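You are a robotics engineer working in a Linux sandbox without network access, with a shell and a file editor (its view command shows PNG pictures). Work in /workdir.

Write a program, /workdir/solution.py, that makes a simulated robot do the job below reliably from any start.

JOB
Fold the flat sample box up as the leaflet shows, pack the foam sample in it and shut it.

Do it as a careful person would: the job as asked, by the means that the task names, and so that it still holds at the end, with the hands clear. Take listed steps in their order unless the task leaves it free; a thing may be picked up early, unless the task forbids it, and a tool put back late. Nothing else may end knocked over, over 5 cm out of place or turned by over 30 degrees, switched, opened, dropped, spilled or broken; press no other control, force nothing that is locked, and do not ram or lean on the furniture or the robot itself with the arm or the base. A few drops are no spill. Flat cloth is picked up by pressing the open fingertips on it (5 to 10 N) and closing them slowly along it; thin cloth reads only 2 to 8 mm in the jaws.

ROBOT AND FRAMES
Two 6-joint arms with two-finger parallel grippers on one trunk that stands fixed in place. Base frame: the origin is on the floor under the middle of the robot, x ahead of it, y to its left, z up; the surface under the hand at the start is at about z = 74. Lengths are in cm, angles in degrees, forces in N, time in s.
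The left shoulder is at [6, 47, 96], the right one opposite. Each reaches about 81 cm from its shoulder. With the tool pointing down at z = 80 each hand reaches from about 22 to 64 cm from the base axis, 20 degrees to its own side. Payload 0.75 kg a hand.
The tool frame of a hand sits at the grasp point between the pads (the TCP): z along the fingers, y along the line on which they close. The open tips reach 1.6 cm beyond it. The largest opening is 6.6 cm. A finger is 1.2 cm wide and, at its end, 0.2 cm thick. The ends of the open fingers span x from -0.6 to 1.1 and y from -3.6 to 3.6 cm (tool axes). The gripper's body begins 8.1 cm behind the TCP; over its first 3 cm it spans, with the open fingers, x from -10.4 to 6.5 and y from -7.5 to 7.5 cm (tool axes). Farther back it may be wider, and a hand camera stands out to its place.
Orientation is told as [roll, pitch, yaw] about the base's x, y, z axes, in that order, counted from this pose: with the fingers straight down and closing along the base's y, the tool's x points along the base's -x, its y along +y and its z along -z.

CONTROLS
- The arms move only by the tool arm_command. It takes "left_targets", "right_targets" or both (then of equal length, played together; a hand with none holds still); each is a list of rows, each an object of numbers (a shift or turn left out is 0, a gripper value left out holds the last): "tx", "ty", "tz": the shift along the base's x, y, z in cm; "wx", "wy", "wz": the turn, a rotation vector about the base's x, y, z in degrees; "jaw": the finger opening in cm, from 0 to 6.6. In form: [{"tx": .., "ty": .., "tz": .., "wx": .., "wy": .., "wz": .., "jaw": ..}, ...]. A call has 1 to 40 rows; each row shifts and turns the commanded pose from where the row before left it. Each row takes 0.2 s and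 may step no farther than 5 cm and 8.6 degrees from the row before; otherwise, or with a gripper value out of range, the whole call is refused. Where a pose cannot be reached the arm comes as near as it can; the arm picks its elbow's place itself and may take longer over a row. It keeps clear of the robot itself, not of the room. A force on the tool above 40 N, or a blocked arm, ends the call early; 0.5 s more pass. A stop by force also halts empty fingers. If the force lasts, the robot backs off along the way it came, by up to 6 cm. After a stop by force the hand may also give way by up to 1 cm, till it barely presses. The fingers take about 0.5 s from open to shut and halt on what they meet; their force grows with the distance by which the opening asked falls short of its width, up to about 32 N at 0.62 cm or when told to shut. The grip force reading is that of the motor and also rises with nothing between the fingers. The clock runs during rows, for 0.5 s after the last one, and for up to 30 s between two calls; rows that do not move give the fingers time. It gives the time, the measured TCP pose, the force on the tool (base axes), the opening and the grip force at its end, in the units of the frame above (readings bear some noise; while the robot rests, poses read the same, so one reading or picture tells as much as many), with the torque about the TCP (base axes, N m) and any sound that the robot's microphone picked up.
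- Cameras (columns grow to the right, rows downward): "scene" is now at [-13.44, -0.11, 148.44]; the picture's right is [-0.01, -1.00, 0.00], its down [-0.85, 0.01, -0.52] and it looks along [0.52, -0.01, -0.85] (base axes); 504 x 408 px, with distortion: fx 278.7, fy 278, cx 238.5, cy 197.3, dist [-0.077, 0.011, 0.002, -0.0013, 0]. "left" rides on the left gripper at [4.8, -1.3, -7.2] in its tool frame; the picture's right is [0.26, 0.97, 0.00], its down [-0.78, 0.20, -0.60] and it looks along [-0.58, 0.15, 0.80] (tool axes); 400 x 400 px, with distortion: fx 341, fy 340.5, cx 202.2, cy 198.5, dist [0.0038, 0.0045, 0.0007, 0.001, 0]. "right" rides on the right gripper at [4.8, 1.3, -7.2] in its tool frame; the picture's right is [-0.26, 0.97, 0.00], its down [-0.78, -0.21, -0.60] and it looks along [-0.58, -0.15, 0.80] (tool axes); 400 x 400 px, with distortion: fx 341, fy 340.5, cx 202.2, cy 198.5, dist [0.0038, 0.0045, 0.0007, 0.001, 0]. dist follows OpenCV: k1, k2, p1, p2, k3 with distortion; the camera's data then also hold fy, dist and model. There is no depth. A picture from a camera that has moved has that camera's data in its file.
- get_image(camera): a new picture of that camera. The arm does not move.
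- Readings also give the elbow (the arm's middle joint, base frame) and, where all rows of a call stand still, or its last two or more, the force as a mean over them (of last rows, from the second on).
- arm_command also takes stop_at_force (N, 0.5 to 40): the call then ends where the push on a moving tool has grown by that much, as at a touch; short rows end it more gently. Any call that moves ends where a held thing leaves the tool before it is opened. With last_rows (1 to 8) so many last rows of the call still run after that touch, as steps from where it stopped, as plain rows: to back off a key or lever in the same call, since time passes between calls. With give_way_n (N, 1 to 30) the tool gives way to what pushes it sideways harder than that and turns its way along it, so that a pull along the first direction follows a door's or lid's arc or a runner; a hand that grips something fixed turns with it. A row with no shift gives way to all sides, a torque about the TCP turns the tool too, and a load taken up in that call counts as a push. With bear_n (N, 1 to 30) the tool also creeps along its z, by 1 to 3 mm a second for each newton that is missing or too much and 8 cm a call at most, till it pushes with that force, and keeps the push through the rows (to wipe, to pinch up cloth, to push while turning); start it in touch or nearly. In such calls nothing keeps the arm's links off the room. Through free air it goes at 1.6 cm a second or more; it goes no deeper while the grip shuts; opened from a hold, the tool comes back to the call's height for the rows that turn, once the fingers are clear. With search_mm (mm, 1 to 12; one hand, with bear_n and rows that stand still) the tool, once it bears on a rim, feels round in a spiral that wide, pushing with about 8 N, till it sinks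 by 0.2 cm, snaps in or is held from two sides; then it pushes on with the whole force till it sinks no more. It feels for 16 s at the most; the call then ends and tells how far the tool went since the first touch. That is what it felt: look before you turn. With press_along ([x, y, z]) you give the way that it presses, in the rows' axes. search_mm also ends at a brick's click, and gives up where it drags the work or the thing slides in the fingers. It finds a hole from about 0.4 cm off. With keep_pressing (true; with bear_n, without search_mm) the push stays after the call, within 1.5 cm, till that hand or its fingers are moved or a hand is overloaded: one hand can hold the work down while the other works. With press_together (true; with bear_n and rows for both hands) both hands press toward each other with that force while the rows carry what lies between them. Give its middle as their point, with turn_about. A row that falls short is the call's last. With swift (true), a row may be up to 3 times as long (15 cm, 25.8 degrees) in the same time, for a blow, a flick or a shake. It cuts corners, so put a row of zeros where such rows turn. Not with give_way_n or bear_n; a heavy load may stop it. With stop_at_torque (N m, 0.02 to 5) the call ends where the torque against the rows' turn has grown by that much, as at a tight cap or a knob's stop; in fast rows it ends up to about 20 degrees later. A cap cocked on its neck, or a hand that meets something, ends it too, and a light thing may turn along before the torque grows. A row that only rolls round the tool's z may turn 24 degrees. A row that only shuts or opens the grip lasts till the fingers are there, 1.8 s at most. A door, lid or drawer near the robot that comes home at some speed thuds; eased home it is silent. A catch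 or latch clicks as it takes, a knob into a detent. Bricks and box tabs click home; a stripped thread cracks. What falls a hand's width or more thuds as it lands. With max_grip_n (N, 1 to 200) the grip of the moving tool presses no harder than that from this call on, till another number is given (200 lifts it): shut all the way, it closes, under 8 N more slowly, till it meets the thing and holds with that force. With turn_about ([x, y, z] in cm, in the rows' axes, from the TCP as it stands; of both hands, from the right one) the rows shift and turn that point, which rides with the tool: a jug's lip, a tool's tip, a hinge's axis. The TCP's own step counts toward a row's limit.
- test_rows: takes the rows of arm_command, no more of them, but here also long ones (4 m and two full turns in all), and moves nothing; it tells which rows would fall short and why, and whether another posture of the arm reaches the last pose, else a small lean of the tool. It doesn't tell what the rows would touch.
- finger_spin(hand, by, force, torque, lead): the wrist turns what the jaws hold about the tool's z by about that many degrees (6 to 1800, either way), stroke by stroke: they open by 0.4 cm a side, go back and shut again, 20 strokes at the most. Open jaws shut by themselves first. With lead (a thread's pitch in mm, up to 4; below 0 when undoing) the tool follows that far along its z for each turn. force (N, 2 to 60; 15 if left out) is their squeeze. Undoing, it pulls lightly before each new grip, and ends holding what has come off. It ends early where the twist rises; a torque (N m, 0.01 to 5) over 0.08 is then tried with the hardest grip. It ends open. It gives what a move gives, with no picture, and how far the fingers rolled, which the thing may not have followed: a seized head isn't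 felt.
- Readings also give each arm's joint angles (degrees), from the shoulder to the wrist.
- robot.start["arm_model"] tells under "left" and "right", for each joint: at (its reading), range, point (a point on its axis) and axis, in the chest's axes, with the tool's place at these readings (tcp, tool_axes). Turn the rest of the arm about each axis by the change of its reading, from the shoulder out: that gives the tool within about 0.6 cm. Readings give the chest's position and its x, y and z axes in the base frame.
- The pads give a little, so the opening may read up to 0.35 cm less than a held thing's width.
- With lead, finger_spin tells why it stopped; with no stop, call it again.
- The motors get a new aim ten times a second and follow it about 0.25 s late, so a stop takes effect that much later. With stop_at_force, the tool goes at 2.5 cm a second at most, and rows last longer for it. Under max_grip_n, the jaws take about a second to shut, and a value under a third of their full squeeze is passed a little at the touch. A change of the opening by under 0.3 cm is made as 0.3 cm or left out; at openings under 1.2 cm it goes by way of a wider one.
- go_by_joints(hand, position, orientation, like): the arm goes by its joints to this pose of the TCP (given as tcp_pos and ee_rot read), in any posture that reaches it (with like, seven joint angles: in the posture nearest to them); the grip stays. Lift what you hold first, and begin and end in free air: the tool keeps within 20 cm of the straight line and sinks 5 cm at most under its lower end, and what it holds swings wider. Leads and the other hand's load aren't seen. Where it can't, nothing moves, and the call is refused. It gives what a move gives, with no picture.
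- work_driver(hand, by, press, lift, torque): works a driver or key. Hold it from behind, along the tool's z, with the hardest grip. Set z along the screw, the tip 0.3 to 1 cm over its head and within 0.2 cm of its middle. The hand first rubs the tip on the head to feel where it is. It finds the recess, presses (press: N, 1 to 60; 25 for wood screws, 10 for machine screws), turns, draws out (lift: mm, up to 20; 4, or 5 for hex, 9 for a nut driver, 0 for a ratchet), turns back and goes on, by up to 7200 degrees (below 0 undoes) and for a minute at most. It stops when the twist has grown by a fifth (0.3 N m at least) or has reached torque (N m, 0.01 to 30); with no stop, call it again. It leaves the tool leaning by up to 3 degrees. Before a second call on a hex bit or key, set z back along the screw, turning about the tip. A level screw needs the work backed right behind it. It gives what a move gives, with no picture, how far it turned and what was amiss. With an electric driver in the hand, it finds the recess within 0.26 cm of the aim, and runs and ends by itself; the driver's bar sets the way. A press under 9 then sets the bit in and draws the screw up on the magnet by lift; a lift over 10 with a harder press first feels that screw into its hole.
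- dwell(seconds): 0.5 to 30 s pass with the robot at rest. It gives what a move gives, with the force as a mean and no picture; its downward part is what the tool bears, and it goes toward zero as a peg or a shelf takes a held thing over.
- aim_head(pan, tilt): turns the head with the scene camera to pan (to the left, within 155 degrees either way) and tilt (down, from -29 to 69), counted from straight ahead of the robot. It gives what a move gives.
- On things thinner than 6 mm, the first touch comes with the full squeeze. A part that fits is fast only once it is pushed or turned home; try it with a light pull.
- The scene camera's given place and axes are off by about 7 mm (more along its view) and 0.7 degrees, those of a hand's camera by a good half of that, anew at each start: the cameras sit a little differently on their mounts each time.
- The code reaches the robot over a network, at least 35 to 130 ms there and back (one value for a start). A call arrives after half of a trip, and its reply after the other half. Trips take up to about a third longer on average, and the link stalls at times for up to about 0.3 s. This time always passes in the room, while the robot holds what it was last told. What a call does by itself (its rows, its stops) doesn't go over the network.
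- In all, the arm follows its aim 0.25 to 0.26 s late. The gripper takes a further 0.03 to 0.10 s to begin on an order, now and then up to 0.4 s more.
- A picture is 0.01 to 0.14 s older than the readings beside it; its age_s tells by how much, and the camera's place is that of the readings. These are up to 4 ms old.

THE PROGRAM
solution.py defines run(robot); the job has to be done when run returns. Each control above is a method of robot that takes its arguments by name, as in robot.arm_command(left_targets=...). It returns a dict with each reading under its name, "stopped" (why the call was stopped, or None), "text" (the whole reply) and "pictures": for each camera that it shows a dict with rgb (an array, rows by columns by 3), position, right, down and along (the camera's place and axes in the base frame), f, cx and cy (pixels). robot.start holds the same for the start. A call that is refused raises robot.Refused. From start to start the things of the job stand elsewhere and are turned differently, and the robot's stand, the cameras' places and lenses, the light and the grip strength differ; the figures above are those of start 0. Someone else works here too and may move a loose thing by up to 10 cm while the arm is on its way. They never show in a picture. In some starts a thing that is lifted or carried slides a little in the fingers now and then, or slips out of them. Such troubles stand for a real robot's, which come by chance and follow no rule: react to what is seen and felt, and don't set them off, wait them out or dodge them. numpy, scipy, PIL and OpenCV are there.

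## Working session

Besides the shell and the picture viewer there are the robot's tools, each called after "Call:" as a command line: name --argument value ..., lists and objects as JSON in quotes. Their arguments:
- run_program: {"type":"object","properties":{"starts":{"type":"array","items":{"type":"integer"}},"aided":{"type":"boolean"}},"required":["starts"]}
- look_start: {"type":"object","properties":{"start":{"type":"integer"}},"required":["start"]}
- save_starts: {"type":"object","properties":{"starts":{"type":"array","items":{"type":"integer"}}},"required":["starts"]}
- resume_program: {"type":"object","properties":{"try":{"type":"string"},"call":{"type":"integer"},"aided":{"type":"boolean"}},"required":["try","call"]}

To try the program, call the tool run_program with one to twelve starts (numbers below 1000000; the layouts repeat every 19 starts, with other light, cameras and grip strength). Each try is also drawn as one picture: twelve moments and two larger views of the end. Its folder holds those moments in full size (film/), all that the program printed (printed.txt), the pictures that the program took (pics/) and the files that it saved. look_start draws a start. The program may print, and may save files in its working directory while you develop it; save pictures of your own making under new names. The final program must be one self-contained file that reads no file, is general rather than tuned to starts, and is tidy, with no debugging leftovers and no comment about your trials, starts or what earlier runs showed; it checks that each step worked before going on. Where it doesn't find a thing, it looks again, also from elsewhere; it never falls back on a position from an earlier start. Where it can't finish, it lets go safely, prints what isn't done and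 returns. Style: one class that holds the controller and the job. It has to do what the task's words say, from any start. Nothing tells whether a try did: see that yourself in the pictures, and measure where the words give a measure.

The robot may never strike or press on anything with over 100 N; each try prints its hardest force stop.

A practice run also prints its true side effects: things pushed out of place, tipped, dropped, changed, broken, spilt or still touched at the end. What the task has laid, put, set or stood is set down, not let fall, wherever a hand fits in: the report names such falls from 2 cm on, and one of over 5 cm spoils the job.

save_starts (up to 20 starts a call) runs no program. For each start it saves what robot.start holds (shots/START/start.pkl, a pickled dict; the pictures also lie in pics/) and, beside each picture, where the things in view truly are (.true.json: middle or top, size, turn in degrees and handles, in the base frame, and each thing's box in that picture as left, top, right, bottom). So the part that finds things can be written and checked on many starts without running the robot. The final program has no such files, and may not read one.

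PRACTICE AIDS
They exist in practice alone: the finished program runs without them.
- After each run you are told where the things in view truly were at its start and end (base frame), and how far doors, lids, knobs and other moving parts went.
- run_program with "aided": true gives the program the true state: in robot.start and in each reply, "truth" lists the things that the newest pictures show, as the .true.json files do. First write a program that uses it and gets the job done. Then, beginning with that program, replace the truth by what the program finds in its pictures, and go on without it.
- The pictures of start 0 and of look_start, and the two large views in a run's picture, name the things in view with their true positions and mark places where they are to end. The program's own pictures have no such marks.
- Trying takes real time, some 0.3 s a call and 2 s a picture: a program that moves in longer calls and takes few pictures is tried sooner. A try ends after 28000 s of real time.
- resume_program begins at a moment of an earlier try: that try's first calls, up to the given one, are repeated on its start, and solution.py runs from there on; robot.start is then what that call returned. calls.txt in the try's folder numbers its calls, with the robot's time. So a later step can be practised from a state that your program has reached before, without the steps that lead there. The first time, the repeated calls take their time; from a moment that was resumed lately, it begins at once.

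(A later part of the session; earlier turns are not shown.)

```bash
cd /workdir; ls; ls src dev; wc -l src/* dev/*; cat mk.sh o.sh
```

```text
__pycache__
dev
mk.sh
o.sh
pics
runs
shots
solution.py
src
start0
dev:
ba.py
base.py
cal.py
e1.py
e2.py
e3.py
fing.py
flat.py
harness.py
kin.py
lay.py
lib.py
mont.py
off.py
track.py
util.py
x1.py
x10.py
x2.py
x3.py
x4.py
x5.py
x6.py
x7.py
x8.py
x9.py

src:
a_head.py
b_arm.py
c_eye.py
d_hand.py
  128 src/a_head.py
  243 src/b_arm.py
  273 src/c_eye.py
  106 src/d_hand.py
   71 dev/ba.py
   64 dev/base.py
   33 dev/cal.py
   15 dev/e1.py
   34 dev/e2.py
   36 dev/e3.py
   32 dev/fing.py
   53 dev/flat.py
   57 dev/harness.py
   26 dev/kin.py
   15 dev/lay.py
   32 dev/lib.py
   12 dev/mont.py
   23 dev/off.py
   23 dev/track.py
   24 dev/util.py
   24 dev/x1.py
   16 dev/x10.py
   35 dev/x2.py
   26 dev/x3.py
   36 dev/x4.py
   25 dev/x5.py
   23 dev/x6.py
   20 dev/x7.py
   24 dev/x8.py
   11 dev/x9.py
 1540 total
#!/bin/bash
# mk.sh experiment [checkpoint]
cd /workdir
if [ -n "$2" ]; then R="'/workdir/runs/$2.pkl'"; else R=None; fi
(cat src/[a-y]_*.py; echo "RESUME=$R"; cat dev/harness.py dev/lib.py dev/$1.py) > solution.py
python3 -m py_compile solution.py
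#!/bin/bash
r=$(ls -d /workdir/runs/* | tail -1); echo $r; cat $r/out.txt | sed 's/ j6.[56][0-9]*\/[0-9.]*//g; s/  */ /g; s/\[ /[/g; s/ \]/]/g'; date +%H:%M
```

```bash
cd /workdir; cat src/a_head.py src/b_arm.py
```

```text
"""Folds the flat sample box as its leaflet shows, packs the foam sample in it and shuts it.

Lengths are in cm and angles in degrees. Poses are 4 x 4 matrices. The box's frame lies on the
table under the middle of its floor, with y toward the lid and x toward the far side wall.
"""
import itertools
import re

import cv2
import numpy as np
from scipy.ndimage import distance_transform_edt, map_coordinates
from scipy.optimize import least_squares
from scipy.spatial.transform import Rotation

HANDS = ('left', 'right')
SIGN = {'left': 1, 'right': -1}
OTHER = {'left': 'right', 'right': 'left'}
TABLE = 74.0
OPEN = 6.6
CARD = 0.16

# The arms: play in each joint, and sag for each cm by which the hand's weight levers on it.
PLAY = np.array([0.16, 1.2, 0.4, 0.22, 0.22, 0.19])
SAG = np.array([0.0, 0.028, 0.013, 0.06, 0.017, 0.0])
# The middle of a fingertip's edge, and balls (x, y, z, radius) round the gripper's body, in tool axes.
TIP = np.array([0.3, 0.0, 1.6])
BODY = np.array([(0, -5.2, -9.6, 2.7), (0, -1.8, -9.6, 2.7), (0, 1.8, -9.6, 2.7), (0, 5.2, -9.6, 2.7),
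                 (5.2, 0, -7.8, 2.2), (-7.8, 0, -11.5, 3.0), (-4, 0, -12.5, 2.5),
                 (0, 0, -13.5, 3.5), (0, 0, -17, 3.5), (0, 0, -20, 3.6)])
# The front edge and the top of the robot's own platform.
PLATFORM = (17.0, 83.5)

# The cut of the card. For each panel: its parent, a point on its crease, the direction in which
# it leads away from that crease, and its outline, all as the card lies flat.
PANELS = {
    'floor': (None, (0, 0), (0, 1), [(-9.62, -9.05), (9.62, -9.05), (9.62, 8.85), (-9.62, 8.85)]),
    'front': ('floor', (0, -9.05), (0, -1), [(-9.65, -14.3), (9.65, -14.3), (9.65, -9.05), (-9.65, -9.05)]),
    'top': ('front', (0, -14.3), (0, -1), [(-9.38, -14.8), (9.38, -14.8), (9.38, -14.3), (-9.38, -14.3)]),
    'inner': ('top', (0, -14.8), (0, -1), [(-9.07, -19.85), (9.07, -19.85), (9.38, -14.8), (-9.38, -14.8)]),
    'back': ('floor', (0, 8.85), (0, 1), [(-9.6, 8.85), (9.6, 8.85), (9.6, 14.0), (-9.6, 14.0)]),
    'lid': ('back', (0, 14.0), (0, 1), [(-9.25, 14.0), (9.25, 14.0), (9.25, 31.15), (-9.25, 31.15)]),
    'flap': ('lid', (0, 31.15), (0, 1), [(-8.85, 31.15), (8.85, 31.15), (7.65, 35.58), (-7.65, 35.58)]),
}
for _end, _s in (('far', 1), ('near', -1)):
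    for _name, _parent, _at, _way, _outline in (
            ('side', 'floor', (9.62, 0), (1, 0), [(9.62, -8.85), (14.78, -8.85), (14.78, 8.62), (9.62, 8.62)]),
            ('front ear', f'{_end} side', (12, -8.85), (0, -1),
             [(9.81, -14.9), (13.62, -14.9), (14.64, -12.88), (14.64, -8.85), (9.81, -8.85)]),
            ('back ear', f'{_end} side', (12, 8.62), (0, 1),
             [(9.81, 8.62), (14.64, 8.62), (14.64, 12.2), (13.64, 14.23), (9.81, 14.23)]),
            ('wing', 'lid', (9.25, 22), (1, 0), [(9.25, 14.42), (9.9, 14.5), (10.81, 14.95), (12.17, 16.41),
                                                 (13.74, 19.27), (13.74, 28.88), (9.25, 30.65)])):
        PANELS[f'{_end} {_name}'] = (_parent, (_s * _at[0], _at[1]), (_s * _way[0], _way[1]),
                                     [(_s * x, y) for x, y in _outline[::_s]])
NAMES = list(PANELS)


def unit(v):
    v = np.asarray(v, float)
    return v / np.linalg.norm(v, axis=-1, keepdims=True)


def pose(at=(0, 0, 0), turn=(0, 0, 0)):
    """The pose with this place and this rotation vector."""
    T = np.eye(4)
    T[:3, :3] = cv2.Rodrigues(np.radians(np.asarray(turn, float)))[0]
    T[:3, 3] = at
    return T


def inverse(T):
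    return np.linalg.inv(T)


def carry(T, points):
    return np.asarray(points, float) @ T[:3, :3].T + T[:3, 3]


def turn_of(R):
    return Rotation.from_matrix(R[..., :3, :3]).as_rotvec(degrees=True)


def spin(axis, angles):
    """Rotation matrices about the y (1) or z (2) axis."""
    c, s = np.cos(np.radians(angles)), np.sin(np.radians(angles))
    i, j = (axis + 1) % 3, (axis + 2) % 3
    R = np.zeros(np.shape(angles) + (3, 3))
    R[..., axis, axis] = 1
    R[..., i, i], R[..., j, j], R[..., i, j], R[..., j, i] = c, c, -s, s
    return R


def sin(a):
    return np.sin(np.radians(a))


def cos(a):
    return np.cos(np.radians(a))


class Stuck(Exception):
    """A step could not be carried out."""


class BoxPacker:
    """The controller of the two arms, their eyes and the job."""

    def __init__(self, robot):
        self.robot = robot
        self.links, self.limits = {}, {}
        self.q, self.aim, self.slack, self.bias, self.goal, self.jaw = {}, {}, {}, {}, {}, {}
        # For the hands that bear on something: by how many degrees the shoulder is aimed too low.
        self.pressing = {}
        self.carrying = set()
        self.flip = dict.fromkeys(HANDS, 0)
        # Corrections: for each camera its turn and shift on its mount, for each arm its joints' offsets.
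        self.mount = {name: np.zeros(6) for name in HANDS + ('scene',)}
        self.offset = {h: np.zeros(6) for h in HANDS}
        self.sightings, self.backdrop = [], {}
        self.box = None
        self.fold = dict.fromkeys(NAMES, 0.0)
        self.leaflet = self.foam = None
        self.reading = robot.start
        for h in HANDS:
            self.measure_arm(h, robot.start)
            self.restart_arm(h)
        self.cut_edges()

    # ------------------------------------------------------------------ kinematics

    def measure_arm(self, h, start):
        model, joints = start['arm_model'][h], [0, 1, 3, 4, 5, 6]
        points = np.array(model['point'])[joints]
        upper, fore, hand = np.diff([points[1], points[2], points[4], model['tcp']], axis=0)
        lean = np.degrees(np.arccos(unit(upper)[2])) - model['at'][1]
        self.links[h] = (points[1] + start['chest position'], *np.linalg.norm([upper, fore, hand], axis=1), lean)
        self.limits[h] = np.array(model['range'])[joints].T

    def chain(self, h, q):
        """The tool's poses, and the places of shoulder, elbow and wrist, at these joint angles."""
        shoulder, upper, fore, hand, lean = self.links[h]
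        q, s = np.asarray(q, float), -SIGN[h]
        pan = spin(2, s * q[..., 0])
        elbow = shoulder + upper * (pan @ spin(1, q[..., 1] + lean))[..., 2]
        forearm = pan @ spin(1, q[..., 1] + q[..., 2])
        wrist = elbow + fore * forearm[..., 2]
        T = np.zeros(q.shape[:-1] + (4, 4))
        T[..., :3, :3] = forearm @ spin(2, s * q[..., 3]) @ spin(1, q[..., 4]) @ spin(2, s * q[..., 5])
        T[..., :3, 3] = wrist + hand * T[..., :3, 2]
        T[..., 3, 3] = 1
        return T, shoulder, elbow, wrist

    def fk(self, h, q):
        return self.chain(h, q)[0]

    def ik(self, h, T):
        """Joint angles for these poses, elbow up and wrist bent down; an arm too short is stretched."""
        shoulder, upper, fore, hand, lean = self.links[h]
        T, s = np.asarray(T), -SIGN[h]
        w = T[..., :3, 3] - hand * T[..., :3, 2] - shoulder
        pan = np.degrees(np.arctan2(w[..., 1], w[..., 0]))
        bend = np.degrees(np.arccos(np.clip(((w * w).sum(-1) - upper ** 2 - fore ** 2) / (2 * upper * fore), -1, 1)))
        lift = np.degrees(np.arctan2(np.hypot(w[..., 0], w[..., 1]), w[..., 2])
                          - np.arctan2(fore * sin(bend), upper + fore * cos(bend)))
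        W = np.swapaxes(spin(2, pan) @ spin(1, lift + bend), -1, -2) @ T[..., :3, :3]
        wrist = np.degrees([s * np.arctan2(W[..., 1, 2], W[..., 0, 2]), np.arccos(np.clip(W[..., 2, 2], -1, 1)),
                            s * np.arctan2(W[..., 2, 1], -W[..., 2, 0])])
        return np.stack([s * pan, lift - lean, bend + lean, *wrist], -1)

    def leeway(self, h, q):
        """How many degrees a run of joint angles keeps from the limits, a stretched arm and a straight wrist."""
        q = np.atleast_2d(q)
        low, high = self.limits[h] + self.offset[h]
        room = min((q - low).min(), (high - q).min(), q[:, 2].min() - 28, q[:, 4].min() - 12)
        return -90 if len(q) > 1 and np.abs(np.diff(q, axis=0)).max() > 120 else room

    def tool(self, h):
        """Where the tool truly is."""
        return self.fk(h, self.q[h] + self.offset[h])

    def sag(self, h, q):
        T, shoulder, elbow, wrist = self.chain(h, q)
        across = spin(2, -SIGN[h] * q[0])[:, 1]
        forearm = unit(wrist - elbow)
        axes = [across, across, across, -SIGN[h] * forearm, unit(np.cross(forearm, T[:3, 2])), across]
        weight = carry(T, (0, 0, -11))
        levers = np.cross(axes, weight - np.array([shoulder, shoulder, elbow, wrist, wrist, wrist]))
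        return -SAG * levers[:, 2]

    # ------------------------------------------------------------------ motion

    def read_joints(self, h):
        r = self.reading
        T = pose(r[f'{h}_tcp_pos'])
        T[:3, :3] = Rotation.from_euler('xyz', r[f'{h}_ee_rot'], degrees=True).as_matrix() * [-1, 1, -1]
        T[:3, :3] = np.array(r['chest axes']) @ T[:3, :3]
        T[:3, 3] = np.array(r['chest axes']) @ T[:3, 3]
        coarse = np.array(r[f'{h}_joint angles'])[[0, 1, 3, 4, 5, 6]]
        return coarse + np.clip(self.ik(h, T) - coarse, -0.05, 0.05)

    def restart_arm(self, h):
        """Takes up an arm's state from its readings alone."""
        self.q[h] = self.read_joints(h)
        self.aim[h] = self.q[h] - self.sag(h, self.q[h])
        self.slack[h], self.bias[h] = np.zeros(6), np.zeros(6)
        self.goal[h] = self.q[h] + self.offset[h]
        self.jaw[h] = min(OPEN, max(0.0, self.reading[f'{h}_opening']))

    def rows_for(self, h, steps):
        """For each step the rows that bring the joints there in spite of their play and sag, and how far they go."""
        rows, at, went = [], self.q[h].copy(), np.zeros(6)
        for goal, jaw in steps:
            change = goal - self.offset[h] - at
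            moves = np.abs(change) > 0.06
            went = np.where(moves, np.where(went * change > 0, went, 0) + change, went)
            at = np.where(moves, at + change, at)
            self.slack[h] = np.where(moves, PLAY * np.sign(change), self.slack[h])
            if self.pressing.get(h):
                self.slack[h][1] = PLAY[1]
            aim = at + self.slack[h] - self.sag(h, at) - self.bias[h]
            aim[1] += self.pressing.get(h, 0)
            old, new = self.fk(h, [self.aim[h], aim])
            step = np.r_[new[:3, 3] - old[:3, 3], turn_of(new[:3, :3] @ old[:3, :3].T)]
            parts = int(max(np.linalg.norm(step[:3]) / 4.95, np.linalg.norm(step[3:]) / 8.5)) + 1
            row = dict(zip(('tx', 'ty', 'tz', 'wx', 'wy', 'wz'), map(float, step / parts)))
            if jaw != self.jaw[h]:
                row['jaw'] = float(jaw)
            rows.append([row] * parts)
            self.aim[h], self.goal[h], self.jaw[h] = aim, goal, jaw
        return rows, went

    def play(self, h, steps, **options):
        """Plays a list of (joint angles, jaw), and learns from where the joints end."""
        done = 0
        while done < len(steps):
            groups, went = self.rows_for(h, steps[done:done + 32])
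            rows, owners = sum(groups, []), np.repeat(done + np.arange(len(groups)), [len(g) for g in groups])
            done += len(groups)
            for i in range(0, len(rows), 40):
                reply = self.robot.arm_command(**{f'{h}_targets': rows[i:i + 40]}, **options)
                self.note(reply, h if i + 40 >= len(rows) else None, went)
                trouble = reply['stopped'] or ('short by' in reply['text'] and 'out of reach')
                if not trouble:
                    continue
                jaw = self.jaw[h]
                self.restart_arm(h)
                if 'left the tool' not in trouble or h in self.carrying:
                    self.jaw[h] = jaw
                    raise Stuck(f'a move ended early: {trouble}')
                # Jaws that only brushed or squashed something: the move goes on.
                done = owners[i + int(re.search(r'stopped in row (\d+)', reply['text'])[1]) - 1]
                self.jaw[h] = None
                break

    def note(self, reading, moved=None, went=0):
        self.reading = reading
        for h in HANDS:
            self.q[h] = self.read_joints(h)
            if h == moved or h not in self.pressing:
                behind = self.aim[h] + self.sag(h, self.q[h]) + self.bias[h] - self.q[h]
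                sliding = (np.abs(went) > 0.4) & (h == moved)
                self.slack[h] = np.where(sliding, self.slack[h], np.clip(behind, -PLAY, PLAY))
                if h == moved and h not in self.pressing:
                    self.bias[h] = np.clip(self.bias[h] + self.slack[h] - behind, -1.2, 1.2)

    def dwell(self, seconds):
        self.note(self.robot.dwell(seconds=seconds))

    def line(self, h, way, step, start=None):
        """The steps along straight lines through the (pose, jaw) of this way."""
        T, jaw = start or (self.fk(h, self.goal[h]), self.jaw[h])
        poses, jaws = [], []
        for U, opening in way:
            shift, turn = U[:3, 3] - T[:3, 3], turn_of(U[:3, :3] @ T[:3, :3].T)
            count = int(max(np.linalg.norm(shift) / step, np.linalg.norm(turn) / 6)) + 1
            for f in np.arange(1, count + 1) / count:
                poses.append(pose(T[:3, 3] + f * shift, f * turn) @ pose(turn=turn_of(T)))
                jaws.append(opening if f == 1 else jaw + f * (opening - jaw))
            T, jaw = U, opening
        return list(zip(self.ik(h, poses), jaws))

    def move(self, h, way, step=1.5, **options):
        """Moves a hand along a way: a list of (pose, jaw)."""
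        self.play(h, self.line(h, way, step), **options)

    def miss(self, h):
        """By how much the fingertips fall short of where they were sent."""
        return carry(self.fk(h, self.goal[h]), TIP) - carry(self.tool(h), TIP)

    def settle(self, h, within=0.13):
        for _ in range(3):
            if np.linalg.norm(self.miss(h)) > within:
                self.play(h, [(self.goal[h], self.jaw[h])])

    # ------------------------------------------------------------------ keeping clear

    def balls(self, h, q, jaw):
        """Centres and radii of balls that cover the fingers (the first eight), the gripper and the arm."""
        T, shoulder, elbow, wrist = self.chain(h, np.atleast_2d(q))
        fingers = [(TIP[0], s * (jaw / 2 + 0.1 + 0.17 * d), TIP[2] - d, 0.4 + 0.26 * d)
                   for d in (0.5, 2, 4, 6.5) for s in (1, -1)]
        local = np.r_[fingers, BODY]
        hand = local[:, :3] @ np.swapaxes(T[:, :3, :3], 1, 2) + T[:, None, :3, 3]
        arm = [wrist + f * (elbow - wrist) for f in (0.17, 0.35, 0.55, 0.78, 1)] + [(elbow + shoulder) / 2]
        return np.concatenate([hand, np.stack(arm, 1)], 1), np.r_[local[:, 3], [3.8] * len(arm)]

    def room(self, h, q, jaw=OPEN, other=None, transit=False):
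        """The least gap to the furniture and the other arm; in transit also to the box and the foam."""
        centres, radii = self.balls(h, q, jaw)
        x, z = centres[..., 0], centres[..., 2]
        gaps = [np.hypot(np.maximum(x - PLATFORM[0], 0), np.maximum(z - PLATFORM[1], 0)) - radii,
                (z - TABLE - radii)[:, 0 if transit else 8:]]
        if self.leaflet is not None:
            u, v, w = carry(inverse(self.leaflet), centres).transpose(2, 0, 1)
            ahead = -u * cos(15) + w * sin(15)
            gaps.append(np.linalg.norm(np.maximum([ahead, np.abs(v) - 21, w - 27], 0), axis=0) - radii)
        if other is not False:
            theirs, sizes = self.balls(OTHER[h], self.goal[OTHER[h]] if other is None else other, OPEN)
            gaps.append(np.linalg.norm(centres[:, :, None] - theirs[:, None], axis=-1) - radii[:, None] - sizes)
        if transit and self.box is not None:
            things = self.standing_points()
            gaps.append(np.linalg.norm(centres[:, :18, None] - things, axis=-1) - radii[:18, None])
        return min(g.min(initial=99) for g in gaps)

    def standing_points(self):
        points = self.edge_points(self.box, self.fold)[0][::2]
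        points = points[points[:, 2] > TABLE + 1]
        if self.foam is not None:
            top = list(itertools.product(np.linspace(-5.5, 5.5, 6), (-2.8, 0, 2.8), [3.4]))
            points = np.r_[points, carry(self.foam, top)]
        return points

    def sweep(self, points):
        """Joint angles along straight lines in joint space, in steps that fit a row."""
        steps = []
            count = int(np.linalg.norm((b - a) * [2.2, 2.2, 1.5, 1, 1.1, 1]) / 7) + 1
            steps += list(a + (b - a) * (np.arange(1, count + 1) / count)[:, None])
        return np.array(steps)

    def home(self, h):
        """Joint angles with the hand drawn back to its own side, out of the scene camera's view of the box."""
        return self.ik(h, pose((31, SIGN[h] * 40, 104), (0, 180, 0)))

    def route(self, h, q):
        """A way through free air to these joint angles, over the top or by way of home if need be."""
        def raised(p, by):
            T = self.fk(h, p)
            T[:3, 3] += by * unit([0, 0, 1] - T[:3, 2])
            return self.ik(h, T)

        start = self.goal[h]
        need = min(2.0, self.room(h, start, self.jaw[h], transit=True), self.room(h, q, self.jaw[h], transit=True))
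        vias = [[]] + [[raised(start, by), raised(q, by)] for by in (4, 9, 16)]
        vias += [[raised(start, by), self.home(h), raised(q, by)] for by in (5, 12)]
        best = None
        for via in vias:
            steps = self.sweep([start, *via, q])
            gap = min(self.room(h, steps, self.jaw[h], transit=True),
                      self.leeway(h, via) + 8 if via else 99)
            if gap > need - 0.3:
                return steps
            if best is None or gap > best[0]:
                best = gap, steps
        if best[0] < min(0, need - 1):
            raise Stuck(f'the {h} hand finds no free way')
        return best[1]

    def travel(self, h, q, jaw=None):
        self.play(h, [(p, self.jaw[h] if jaw is None else jaw) for p in self.route(h, q)])
```

```bash
cd /workdir; cat src/c_eye.py src/d_hand.py
```

```text
    # ------------------------------------------------------------------ the card's shape

    def cut_edges(self):
        """Samples along the outlines of all panels, with their outward directions."""
        points, normals, owners = [], [], []
        self.sides = np.zeros((len(NAMES), 7, 3))
        for k, name in enumerate(NAMES):
            outline = np.array(PANELS[name][3], float)
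            for i, (a, b) in enumerate(zip(outline, np.roll(outline, -1, 0))):
                length, out = np.linalg.norm(b - a), unit([b[1] - a[1], a[0] - b[0]])
                self.sides[k, i] = *out, -out @ a
                for f in np.linspace(0.3, length - 0.3, int(length / 0.55)) / length:
                    p = a + f * (b - a)
                    if not (p[1] < -19.8 and 3.2 < abs(p[0]) < 7.4):    # the tabs
                        points.append((*p, CARD / 2))
                        normals.append((*out, 0))
                        owners.append(k)
        self.samples, self.normals, self.owners = np.array(points), np.array(normals), np.array(owners)

    @staticmethod
    def panel_poses(box, fold):
        """For each panel, the pose that takes it from the flat card to where it is."""
        poses = {}
        for name, (parent, at, way, _) in PANELS.items():
            if parent is None:
                poses[name] = box
                continue
            crease = np.array([*at, CARD / 2])
            T = pose(turn=fold[name] * np.array([way[1], -way[0], 0]))
            T[:3, 3] = crease - T[:3, :3] @ crease
            poses[name] = poses[parent] @ T
        return poses

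    def edge_points(self, box, fold):
        """The samples in the room, their outward directions and their panels' normals."""
        T = np.array(list(self.panel_poses(box, fold).values()))[self.owners]
        return (np.einsum('nij,nj->ni', T[:, :3, :3], self.samples) + T[:, :3, 3],
                np.einsum('nij,nj->ni', T[:, :3, :3], self.normals), T[:, :3, 2])

    def hits(self, box, fold, eye, points):
        """For the rays from the eye through these points: at how many times that distance each panel is met."""
        back = inverse(np.array(list(self.panel_poses(box, fold).values())))
        origin = back[:, :3, :3] @ eye + back[:, :3, 3]
        ray = (points - eye) @ np.swapaxes(back[:, :3, :3], 1, 2)
        far = (CARD / 2 - origin[:, None, 2]) / np.where(ray[..., 2] == 0, 1e-9, ray[..., 2])
        met = origin[:, None] + far[..., None] * ray
        met[..., 2] = 1
        within = (met @ np.swapaxes(self.sides, 1, 2)).max(-1) <= 0
        return np.where(within & (far > 0), far, np.inf).T

    # ------------------------------------------------------------------ cameras

    def snap(self, camera):
        view = dict(self.robot.get_image(camera=camera)['pictures'][camera], name=camera)
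        if camera in HANDS:
            view['q'], view['jaw'] = self.q[camera].copy(), self.reading[f'{camera}_opening']
        return view

    @staticmethod
    def hand_camera(h, mount):
        """A hand camera's pose in its tool's frame."""
        s = SIGN[h]
        T = pose((4.81, -1.29 * s, -7.17))
        T[:3, :3] = Rotation.from_matrix(np.transpose([(0.2558 * s, 0.9667, 0), (-0.776, 0.2053 * s, -0.5964),
                                                       (-0.5765, 0.1528 * s, 0.8027)])).as_matrix()
        return T @ pose(mount[3:], mount[:3])

    def camera(self, view, mount=None, offset=None):
        """The true pose of the camera that took this view."""
        name = view['name']
        mount = self.mount[name] if mount is None else mount
        if name in HANDS:
            q = view['q'] + (self.offset[name] if offset is None else offset)
            return self.fk(name, q) @ self.hand_camera(name, mount)
        axes = np.transpose([view['right'], view['down'], view['along']])
        return pose(view['position'], turn_of(axes)) @ pose(mount[3:], mount[:3])

    @staticmethod
    def project(view, eye, points):
        """Pixels of these points; those far outside the lens's field come out as nan."""
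        p = (np.asarray(points, float) - eye[:3, 3]) @ eye[:3, :3]
        depth = np.where(p[..., 2] > 0.6 * np.hypot(p[..., 0], p[..., 1]), p[..., 2], np.nan)
        x, y = p[..., 0] / depth, p[..., 1] / depth
        k1, k2, p1, p2, k3 = view['dist']
        r = x * x + y * y
        return np.stack([view['f'] * (x * k + 2 * p1 * x * y + p2 * (r + 2 * x * x)) + view['cx'],
                         view['fy'] * (y * k + p1 * (r + 2 * y * y) + 2 * p2 * x * y) + view['cy']], -1)

    @staticmethod
    def sample(image, pixels):
        """The image's values at these pixels (a grid of them); nan outside it."""
        pixels = np.nan_to_num(pixels, nan=-9).astype(np.float32)
        return cv2.remap(image, pixels[..., 0], pixels[..., 1], cv2.INTER_LINEAR, borderValue=(np.nan,) * 3)

    @staticmethod
    def redness(view):
        """Red less green: well over zero on the card, well under it on the table, near it on all else."""
        if 'redness' not in view:
            rgb = view['rgb'].astype(np.float32)
            view['redness'] = cv2.GaussianBlur(rgb[..., 0] - rgb[..., 1], (0, 0), 0.6)
        return view['redness']

    def plan_view(self, view, image, height=0.0):
        """The image laid on a level plane: rows are x from 0, columns y from -70, two to the cm."""
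        x, y = np.meshgrid(np.arange(0, 95, 0.5), np.arange(-70, 85, 0.5), indexing='ij')
        return self.sample(image, self.project(view, self.camera(view), np.stack([x, y, 0 * x + TABLE + height], -1)))

    # ------------------------------------------------------------------ the flat card as a target

    def find_flat(self, view):
        """The pose of the flat card in a scene view, or None."""
        red = np.nan_to_num(self.plan_view(view, self.redness(view)))
        seen = np.pad((red > 10).astype(np.float32) - (red < -8), 80)
        best = (0,)
        for yaw in range(0, 360, 4):
            shape = np.zeros((161, 161), np.uint8)
            for *_, outline in PANELS.values():
                corners = 80 + 2 * np.array(outline) @ spin(2, yaw)[:2, :2].T
                cv2.fillPoly(shape, [np.round(corners[:, ::-1] * 16).astype(np.int32)], 1, shift=4)
            template = 2 * shape.astype(np.float32) - cv2.dilate(shape, np.ones((13, 13)))
            _, score, _, (column, row) = cv2.minMaxLoc(cv2.matchTemplate(seen, template, cv2.TM_CCORR))
            best = max(best, (score / shape.sum(), row / 2, column / 2 - 70, yaw))
        return pose((best[1], best[2], TABLE), (0, 0, best[3])) if best[0] > 0.55 else None

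    def outline_edges(self, view, eye, points, outward, reach):
        """Where the card meets the table within reach (pixels) of these points, along the outline's normals."""
        at = self.project(view, eye, points)
        along = unit(self.project(view, eye, points + 0.01 * np.cross([0, 0, 1], outward)) - at)
        normal = along[:, ::-1] * [-1, 1]
        steps = np.arange(-reach - 3, reach + 3.01, 0.5)
        red = self.sample(self.redness(view), at[:, None] + steps[:, None] * normal[:, None])
        drop = np.where((red[:, :-12] > 8) & (red[:, 12:] < -8), red[:, 4:-8] - red[:, 8:-4], -1)
        first = np.nan_to_num(drop, nan=-1).argmax(1)
        ramp = np.take_along_axis(red, first[:, None] + np.arange(13), 1)
        with np.errstate(all='ignore'):
            share = np.clip((ramp - ramp[:, -1:]) / (ramp[:, :1] - ramp[:, -1:]), 0, 1)
        edge = steps[first] + (share.sum(1) - 0.5) / 2
        found = (drop[np.arange(len(first)), first] > 5) & np.isfinite(edge)
        return points[found], (at + edge[:, None] * normal)[found], normal[found]

    def flat_outline(self):
        """The samples on the outline of the flat card as a whole, on its upper face."""
        flat = dict.fromkeys(NAMES, 0.0)
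        beyond = self.hits(np.eye(4), flat, np.array([0, 0, 99.0]), self.samples + 0.4 * self.normals)
        free = np.isinf(beyond).all(1)
        return self.samples[free] + [0, 0, CARD / 2], self.normals[free]

    def sight_flat(self, view, reaches):
        """The camera's pose in the flat card's frame and a matrix that weighs errors in it, or None."""
        guess = inverse(self.box) @ self.camera(view)
        outline = self.flat_outline()
        x, prior = np.zeros(6), np.diag(1 / np.array([3.5, 3.5, 3.5, 1, 1, 1]) ** 2)
        for reach in reaches:
            points, pixels, normals = self.outline_edges(view, guess @ pose(x[3:], x[:3]), *outline, reach)
            if len(points) < 20:
                return None

            def errors(x):
                return ((self.project(view, guess @ pose(x[3:], x[:3]), points) - pixels) * normals).sum(1)

            for i in range(3):
                e = errors(x)
                J = np.transpose([(errors(x + 0.001 * d) - e) / 0.001 for d in np.eye(6)])
                weight = 0.25 / (e ** 2 + max(reach / 4 / (1 + i), 0.4) ** 2)
                known = J.T @ (J * weight[:, None])
                x -= np.linalg.solve(known + prior, J.T @ (weight * e) + prior @ x)
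        if np.mean(np.abs(e) < 1) < 0.8:
            return None
        spread = inverse(known + 1e-4 * np.eye(6)) + np.diag([0.12] * 3 + [0.06] * 3) ** 2
        return guess @ pose(x[3:], x[:3]), np.linalg.cholesky(inverse(spread)).T

    # ------------------------------------------------------------------ calibration

    @staticmethod
    def finger_outline():
        """Points on the outline of the open fingers as their camera sees them, in tool axes."""
        points = [(x, 3.3, 1.6) for x in np.linspace(-0.04, 0.63, 5)]
        points += [(-0.184 - 0.35 * d, 3.3 + 0.091 * d, 1.6 - d) for d in np.linspace(0.3, 3, 7)]
        points += [(0.776 + 0.222 * d, 3.497 + 0.373 * d, 1.6 - d) for d in np.linspace(0.3, 1.7, 5)]
        return np.r_[points, np.multiply(points, [1, -1, 1])]

    def finger_distances(self, h):
        """For each pixel, its distance from the outline of what stayed dark in all of this hand's views."""
        light = cv2.GaussianBlur(self.backdrop[h], (0, 0), 0.8)
        dark = cv2.morphologyEx((light < 0.45 * np.median(light[:200])).astype(np.uint8), cv2.MORPH_OPEN, np.ones((3, 3)))
        _, labels, stats, _ = cv2.connectedComponentsWithStats(dark)
        dark = (stats[:, 4] > 4000)[labels] & (labels > 0)
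        return np.where(dark, 0.5 - distance_transform_edt(dark), distance_transform_edt(~dark) - 0.5)

    def add_sighting(self, view, place):
        """Uses a view of the flat card, lying at its place of this number, for the calibration."""
        name = view['name']
        if name in HANDS and view['jaw'] > OPEN - 0.05:
            self.backdrop[name] = np.maximum(self.backdrop.get(name, 0), view['rgb'].max(2))
        sighting = self.sight_flat(view, (40, 25, 15, 8, 4, 3, 3) if name in HANDS else (8, 4, 3, 2))
        if sighting is not None:
            self.sightings.append((view, place, *sighting))
        return sighting is not None

    def calibrate(self):
        """Fits the cameras' mounts, the joints' offsets and the card's places to all sightings."""
        places = sorted({s[1] for s in self.sightings})
        views = {s[0]['name']: s[0] for s in self.sightings}
        fingers = {h: self.finger_distances(h) for h in self.backdrop if h in views}
        outline = self.finger_outline()
        joints, hand, head = [1.2, 1.2, 1.2, 3, 3, 3], [0.25] * 3 + [0.33] * 3, [0.6] * 3 + [0.6, 0.6, 1]

        def unpack(x):
            cards = {p: pose((*c[:2], TABLE), (0, 0, c[2])) for p, c in zip(places, x[30:].reshape(-1, 3))}
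            return dict(zip(HANDS + ('scene',), x[12:30].reshape(3, 6))), dict(zip(HANDS, x[:12].reshape(2, 6))), cards

        def errors(x):
            mounts, offsets, cards = unpack(x)
            out = [x[:30] / np.r_[joints, joints, hand, hand, head]]
            for view, place, seen, weight in self.sightings:
                D = inverse(cards[place] @ seen) @ self.camera(view, mounts[view['name']], offsets.get(view['name']))
                e = weight @ np.r_[np.degrees(cv2.Rodrigues(D[:3, :3])[0][:, 0]), D[:3, 3]]
                out.append(e / (1 + e @ e / 25) ** 0.25)
            for h, distances in fingers.items():
                pixels = self.project(views[h], self.hand_camera(h, mounts[h]), outline)
                e = map_coordinates(distances, np.nan_to_num(pixels).T[::-1], order=1, mode='nearest')
                out.append(0.3 * e / (1 + e * e) ** 0.25)
            return np.concatenate(out)

        cards = {place: self.camera(view) @ inverse(seen) for view, place, seen, _ in self.sightings[::-1]}
        x = np.concatenate([*self.offset.values(), *self.mount.values(),
                            *[(*cards[p][:2, 3], turn_of(cards[p])[2]) for p in places]])
        fit = least_squares(errors, x, max_nfev=12, ftol=1e-3)
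        self.mount, offsets, cards = unpack(fit.x)
        for h in HANDS:
            self.goal[h] = self.goal[h] + offsets[h] - self.offset[h]
        self.offset, self.box = offsets, cards[places[-1]]
        return fit

    def lookouts(self, h):
        """Joint angles from which this hand has a good view of the flat card's outline."""
        rng, found = np.random.default_rng(0), []
        outline = carry(self.box, self.flat_outline()[0])
        outline = outline[outline[:, 0] > PLATFORM[0] + 3]
        view = dict(f=1, fy=1, cx=0, cy=0, dist=np.zeros(5))
        for _ in range(1500):
            at = carry(self.box, rng.uniform((-14, -28, 8), (14, 22, 20)))
            lean = rng.uniform(-25, 25, 2) - (15 * SIGN[h], 0)
            q = self.ik(h, pose(at, (*lean, 0)) @ pose(turn=(0, 0, rng.uniform(-180, 180))) @ pose(turn=(0, 180, 0)))
            if self.leeway(h, q) < 10:
                continue
            u, v = self.project(view, self.fk(h, q) @ self.hand_camera(h, self.mount[h]), outline).T
            seen = outline[(np.maximum(np.abs(u), np.abs(v)) < 0.55) & ((v < -0.3) | (np.abs(u) < 0.2)), :2]
            if len(seen) > 50 and np.linalg.eigvalsh(np.cov(seen.T))[0] > 8 and self.room(h, q, transit=True) > 4:
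                found.append(q)
        return np.array(found)

    def survey(self, h, place, count):
        """Looks at the flat card with this hand from poses that differ as much as may be."""
        choices = self.lookouts(h)
        if not len(choices):
            return
        weights = np.array([1.5, 1.5, 1, 1, 1, 0.35])
        taken = [s[0]['q'] for s in self.sightings if s[0]['name'] == h]
        picks = []
        for _ in range(count):
            if taken + picks:
                apart = np.linalg.norm((choices[:, None] - np.array(taken + picks)) * weights, axis=-1).min(1)
            else:
                apart = self.fk(h, choices)[:, 2, 3]
            picks.append(choices[apart.argmax()])
        while picks:
            q = picks.pop(int(np.argmin(np.linalg.norm(np.array(picks) - self.goal[h], axis=1))))
            self.travel(h, q, OPEN)
            if self.add_sighting(self.snap(h), place):
                self.calibrate()

    # ------------------------------------------------------------------ handling

    def crease(self, name, along):
        """A frame on this panel's crease: x leads on from its parent, z is the way it folds."""
        parent, at, way, _ = PANELS[name]
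        at = (at[0], along) if way[0] else (along, at[1])
        T = pose((*at, CARD / 2), (0, 0, np.degrees(np.arctan2(way[1], way[0]))))
        return self.panel_poses(self.box, self.fold)[parent] @ T

    @staticmethod
    def stance(at, point, across, jaw=OPEN, finger=0):
        """(pose, jaw) with the tool pointing this way and its jaws closing along across.

        With finger 0 the spot midway between the fingertips is at the given place; with 1 or -1
        the inner edge of the fingertip on that side of across.
        """
        y = unit(across)
        z = unit(point - y * (y @ point))
        T = np.eye(4)
        T[:3, :3] = np.transpose([np.cross(y, z), y, z])
        T[:3, 3] = np.asarray(at, float) - T[:3, :3] @ (TIP + [0, finger * jaw / 2, 0])
        return T, jaw

    def placed(self, h, frame, way):
        """A way in this frame as one in the room, with the hand's fingers swapped if so chosen."""
        swap = pose((2 * TIP[0], 0, 0), (0, 0, 180)) if self.flip[h] else np.eye(4)
        return [(frame @ T @ swap, jaw) for T, jaw in way]

    def merit(self, h, frame, way, other=None):
        """How much room this way leaves, with the fingers the better way round; that way is chosen."""
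        merits = []
        for self.flip[h] in (0, 1):
            q = self.ik(h, [T for T, _ in self.placed(h, frame, way)])
            merits.append(min(self.leeway(h, q) / 3, self.room(h, q, other=other)))
        self.flip[h] = int(np.argmax(merits))
        return max(merits)

    def approach(self, h, frame, way):
        """Travels to the start of a way."""
        if self.merit(h, frame, way) < 0:
            raise Stuck(f'the {h} hand has no room')
        T, jaw = self.placed(h, frame, way)[0]
        self.travel(h, self.ik(h, T), jaw)

    def go(self, h, frame, way, step=1.5, **options):
        self.move(h, self.placed(h, frame, way), step, **options)

    def fingertip(self, h, frame, finger=0):
        """Where a fingertip is in this frame."""
        side = finger * (-1 if self.flip[h] else 1) * self.reading[f'{h}_opening'] / 2
        return carry(inverse(frame) @ self.tool(h), TIP + [0, side, 0])

    def holding_way(self, h, at, lean=32):
        """Both fingertips come down on the floor at this spot, with the tool leaning to its own side."""
        point = (0, -SIGN[h] * sin(lean), -cos(lean))
        return [self.stance((*at, CARD + 0.48 * sin(lean) + z), point, (1, 0, 0)) for z in (8, 1, 0)]

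    def hold(self, h, at, push=1.4):
        way = self.holding_way(h, at)
        self.approach(h, self.box, way)
        self.go(h, self.box, way[1:2], 2.5)
        self.settle(h)
        self.pressing[h] = 0
        self.go(h, self.box, way[2:], 0.6)
        self.pressing[h] = push
        self.play(h, [(self.goal[h], OPEN)])

    def lift_off(self, h, by=8):
        self.pressing.pop(h, None)
        self.move(h, [(pose((0, 0, by)) @ self.fk(h, self.goal[h]), self.jaw[h])], 2.5)

    def chisel(self, u, z, tilt=5, lean=0, jaw=OPEN):
        """In a crease's frame: the outer finger's tip at (u, z), its face sloping outward by tilt."""
        point = (-sin(tilt) * cos(lean), -sin(lean), -cos(tilt) * cos(lean))
        return self.stance((u, 0, z + 0.48 * abs(sin(lean))), point, (cos(tilt), 0, -sin(tilt)), jaw, 1)

    def sweep_way(self, length, angles, lean, tilt=5):
        """The outer finger's face takes a panel by its edge through these angles, then its tip pushes it over."""
        way = []
        for a in angles:
            if a <= 90:
                u, z = length * cos(a) - sin(tilt) - 0.3 * cos(a), max(length * sin(a) - 1.1, 0.1)
            else:
                u, z = (length - 1.1) * cos(a) + CARD / 2, (length - 1.1) * sin(a) - cos(a) * CARD / 2
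            way.append(self.chisel(u, z, tilt * np.clip((130 - a) / 40, 0, 1), lean * np.clip((a - 30) / 60, 0, 1)))
        return way

    def pry(self, h, name, along, length):
        """Lifts a panel that lies on the table by pressing a fingertip on its edge, so that it stays ajar."""
        frame, table = self.crease(name, along), -CARD / 2
        self.go(h, frame, [self.chisel(length + 0.8, 0.6)])
        self.settle(h)
        self.pressing[h] = 0.4
        self.go(h, frame, [self.chisel(length + 0.8, table)], 0.5)
        self.go(h, frame, [self.chisel(length - 0.9, table)], 0.5)
        del self.pressing[h]
        arc = [self.chisel((length - 0.9) * cos(a), table + length * sin(a)) for a in (8, 16, 24, 32, 40)]
        self.go(h, frame, arc, 0.19)
        held = np.hypot(*self.fingertip(h, frame, 1)[::2])
        self.go(h, frame, [self.chisel(length + 0.8, length * sin(40))])
        return held

    def ear_way(self, down, angles, jaw=0, depth=1.7):
        """In an ear's frame: the jaws straddle its upper edge and go round with it."""
        grip, _ = self.stance((3.5, down * depth, 0), (0, down, 0), (0, 0, 1))
        return [(pose(turn=(0, -a, 0)) @ grip, jaw) for a in angles]
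```

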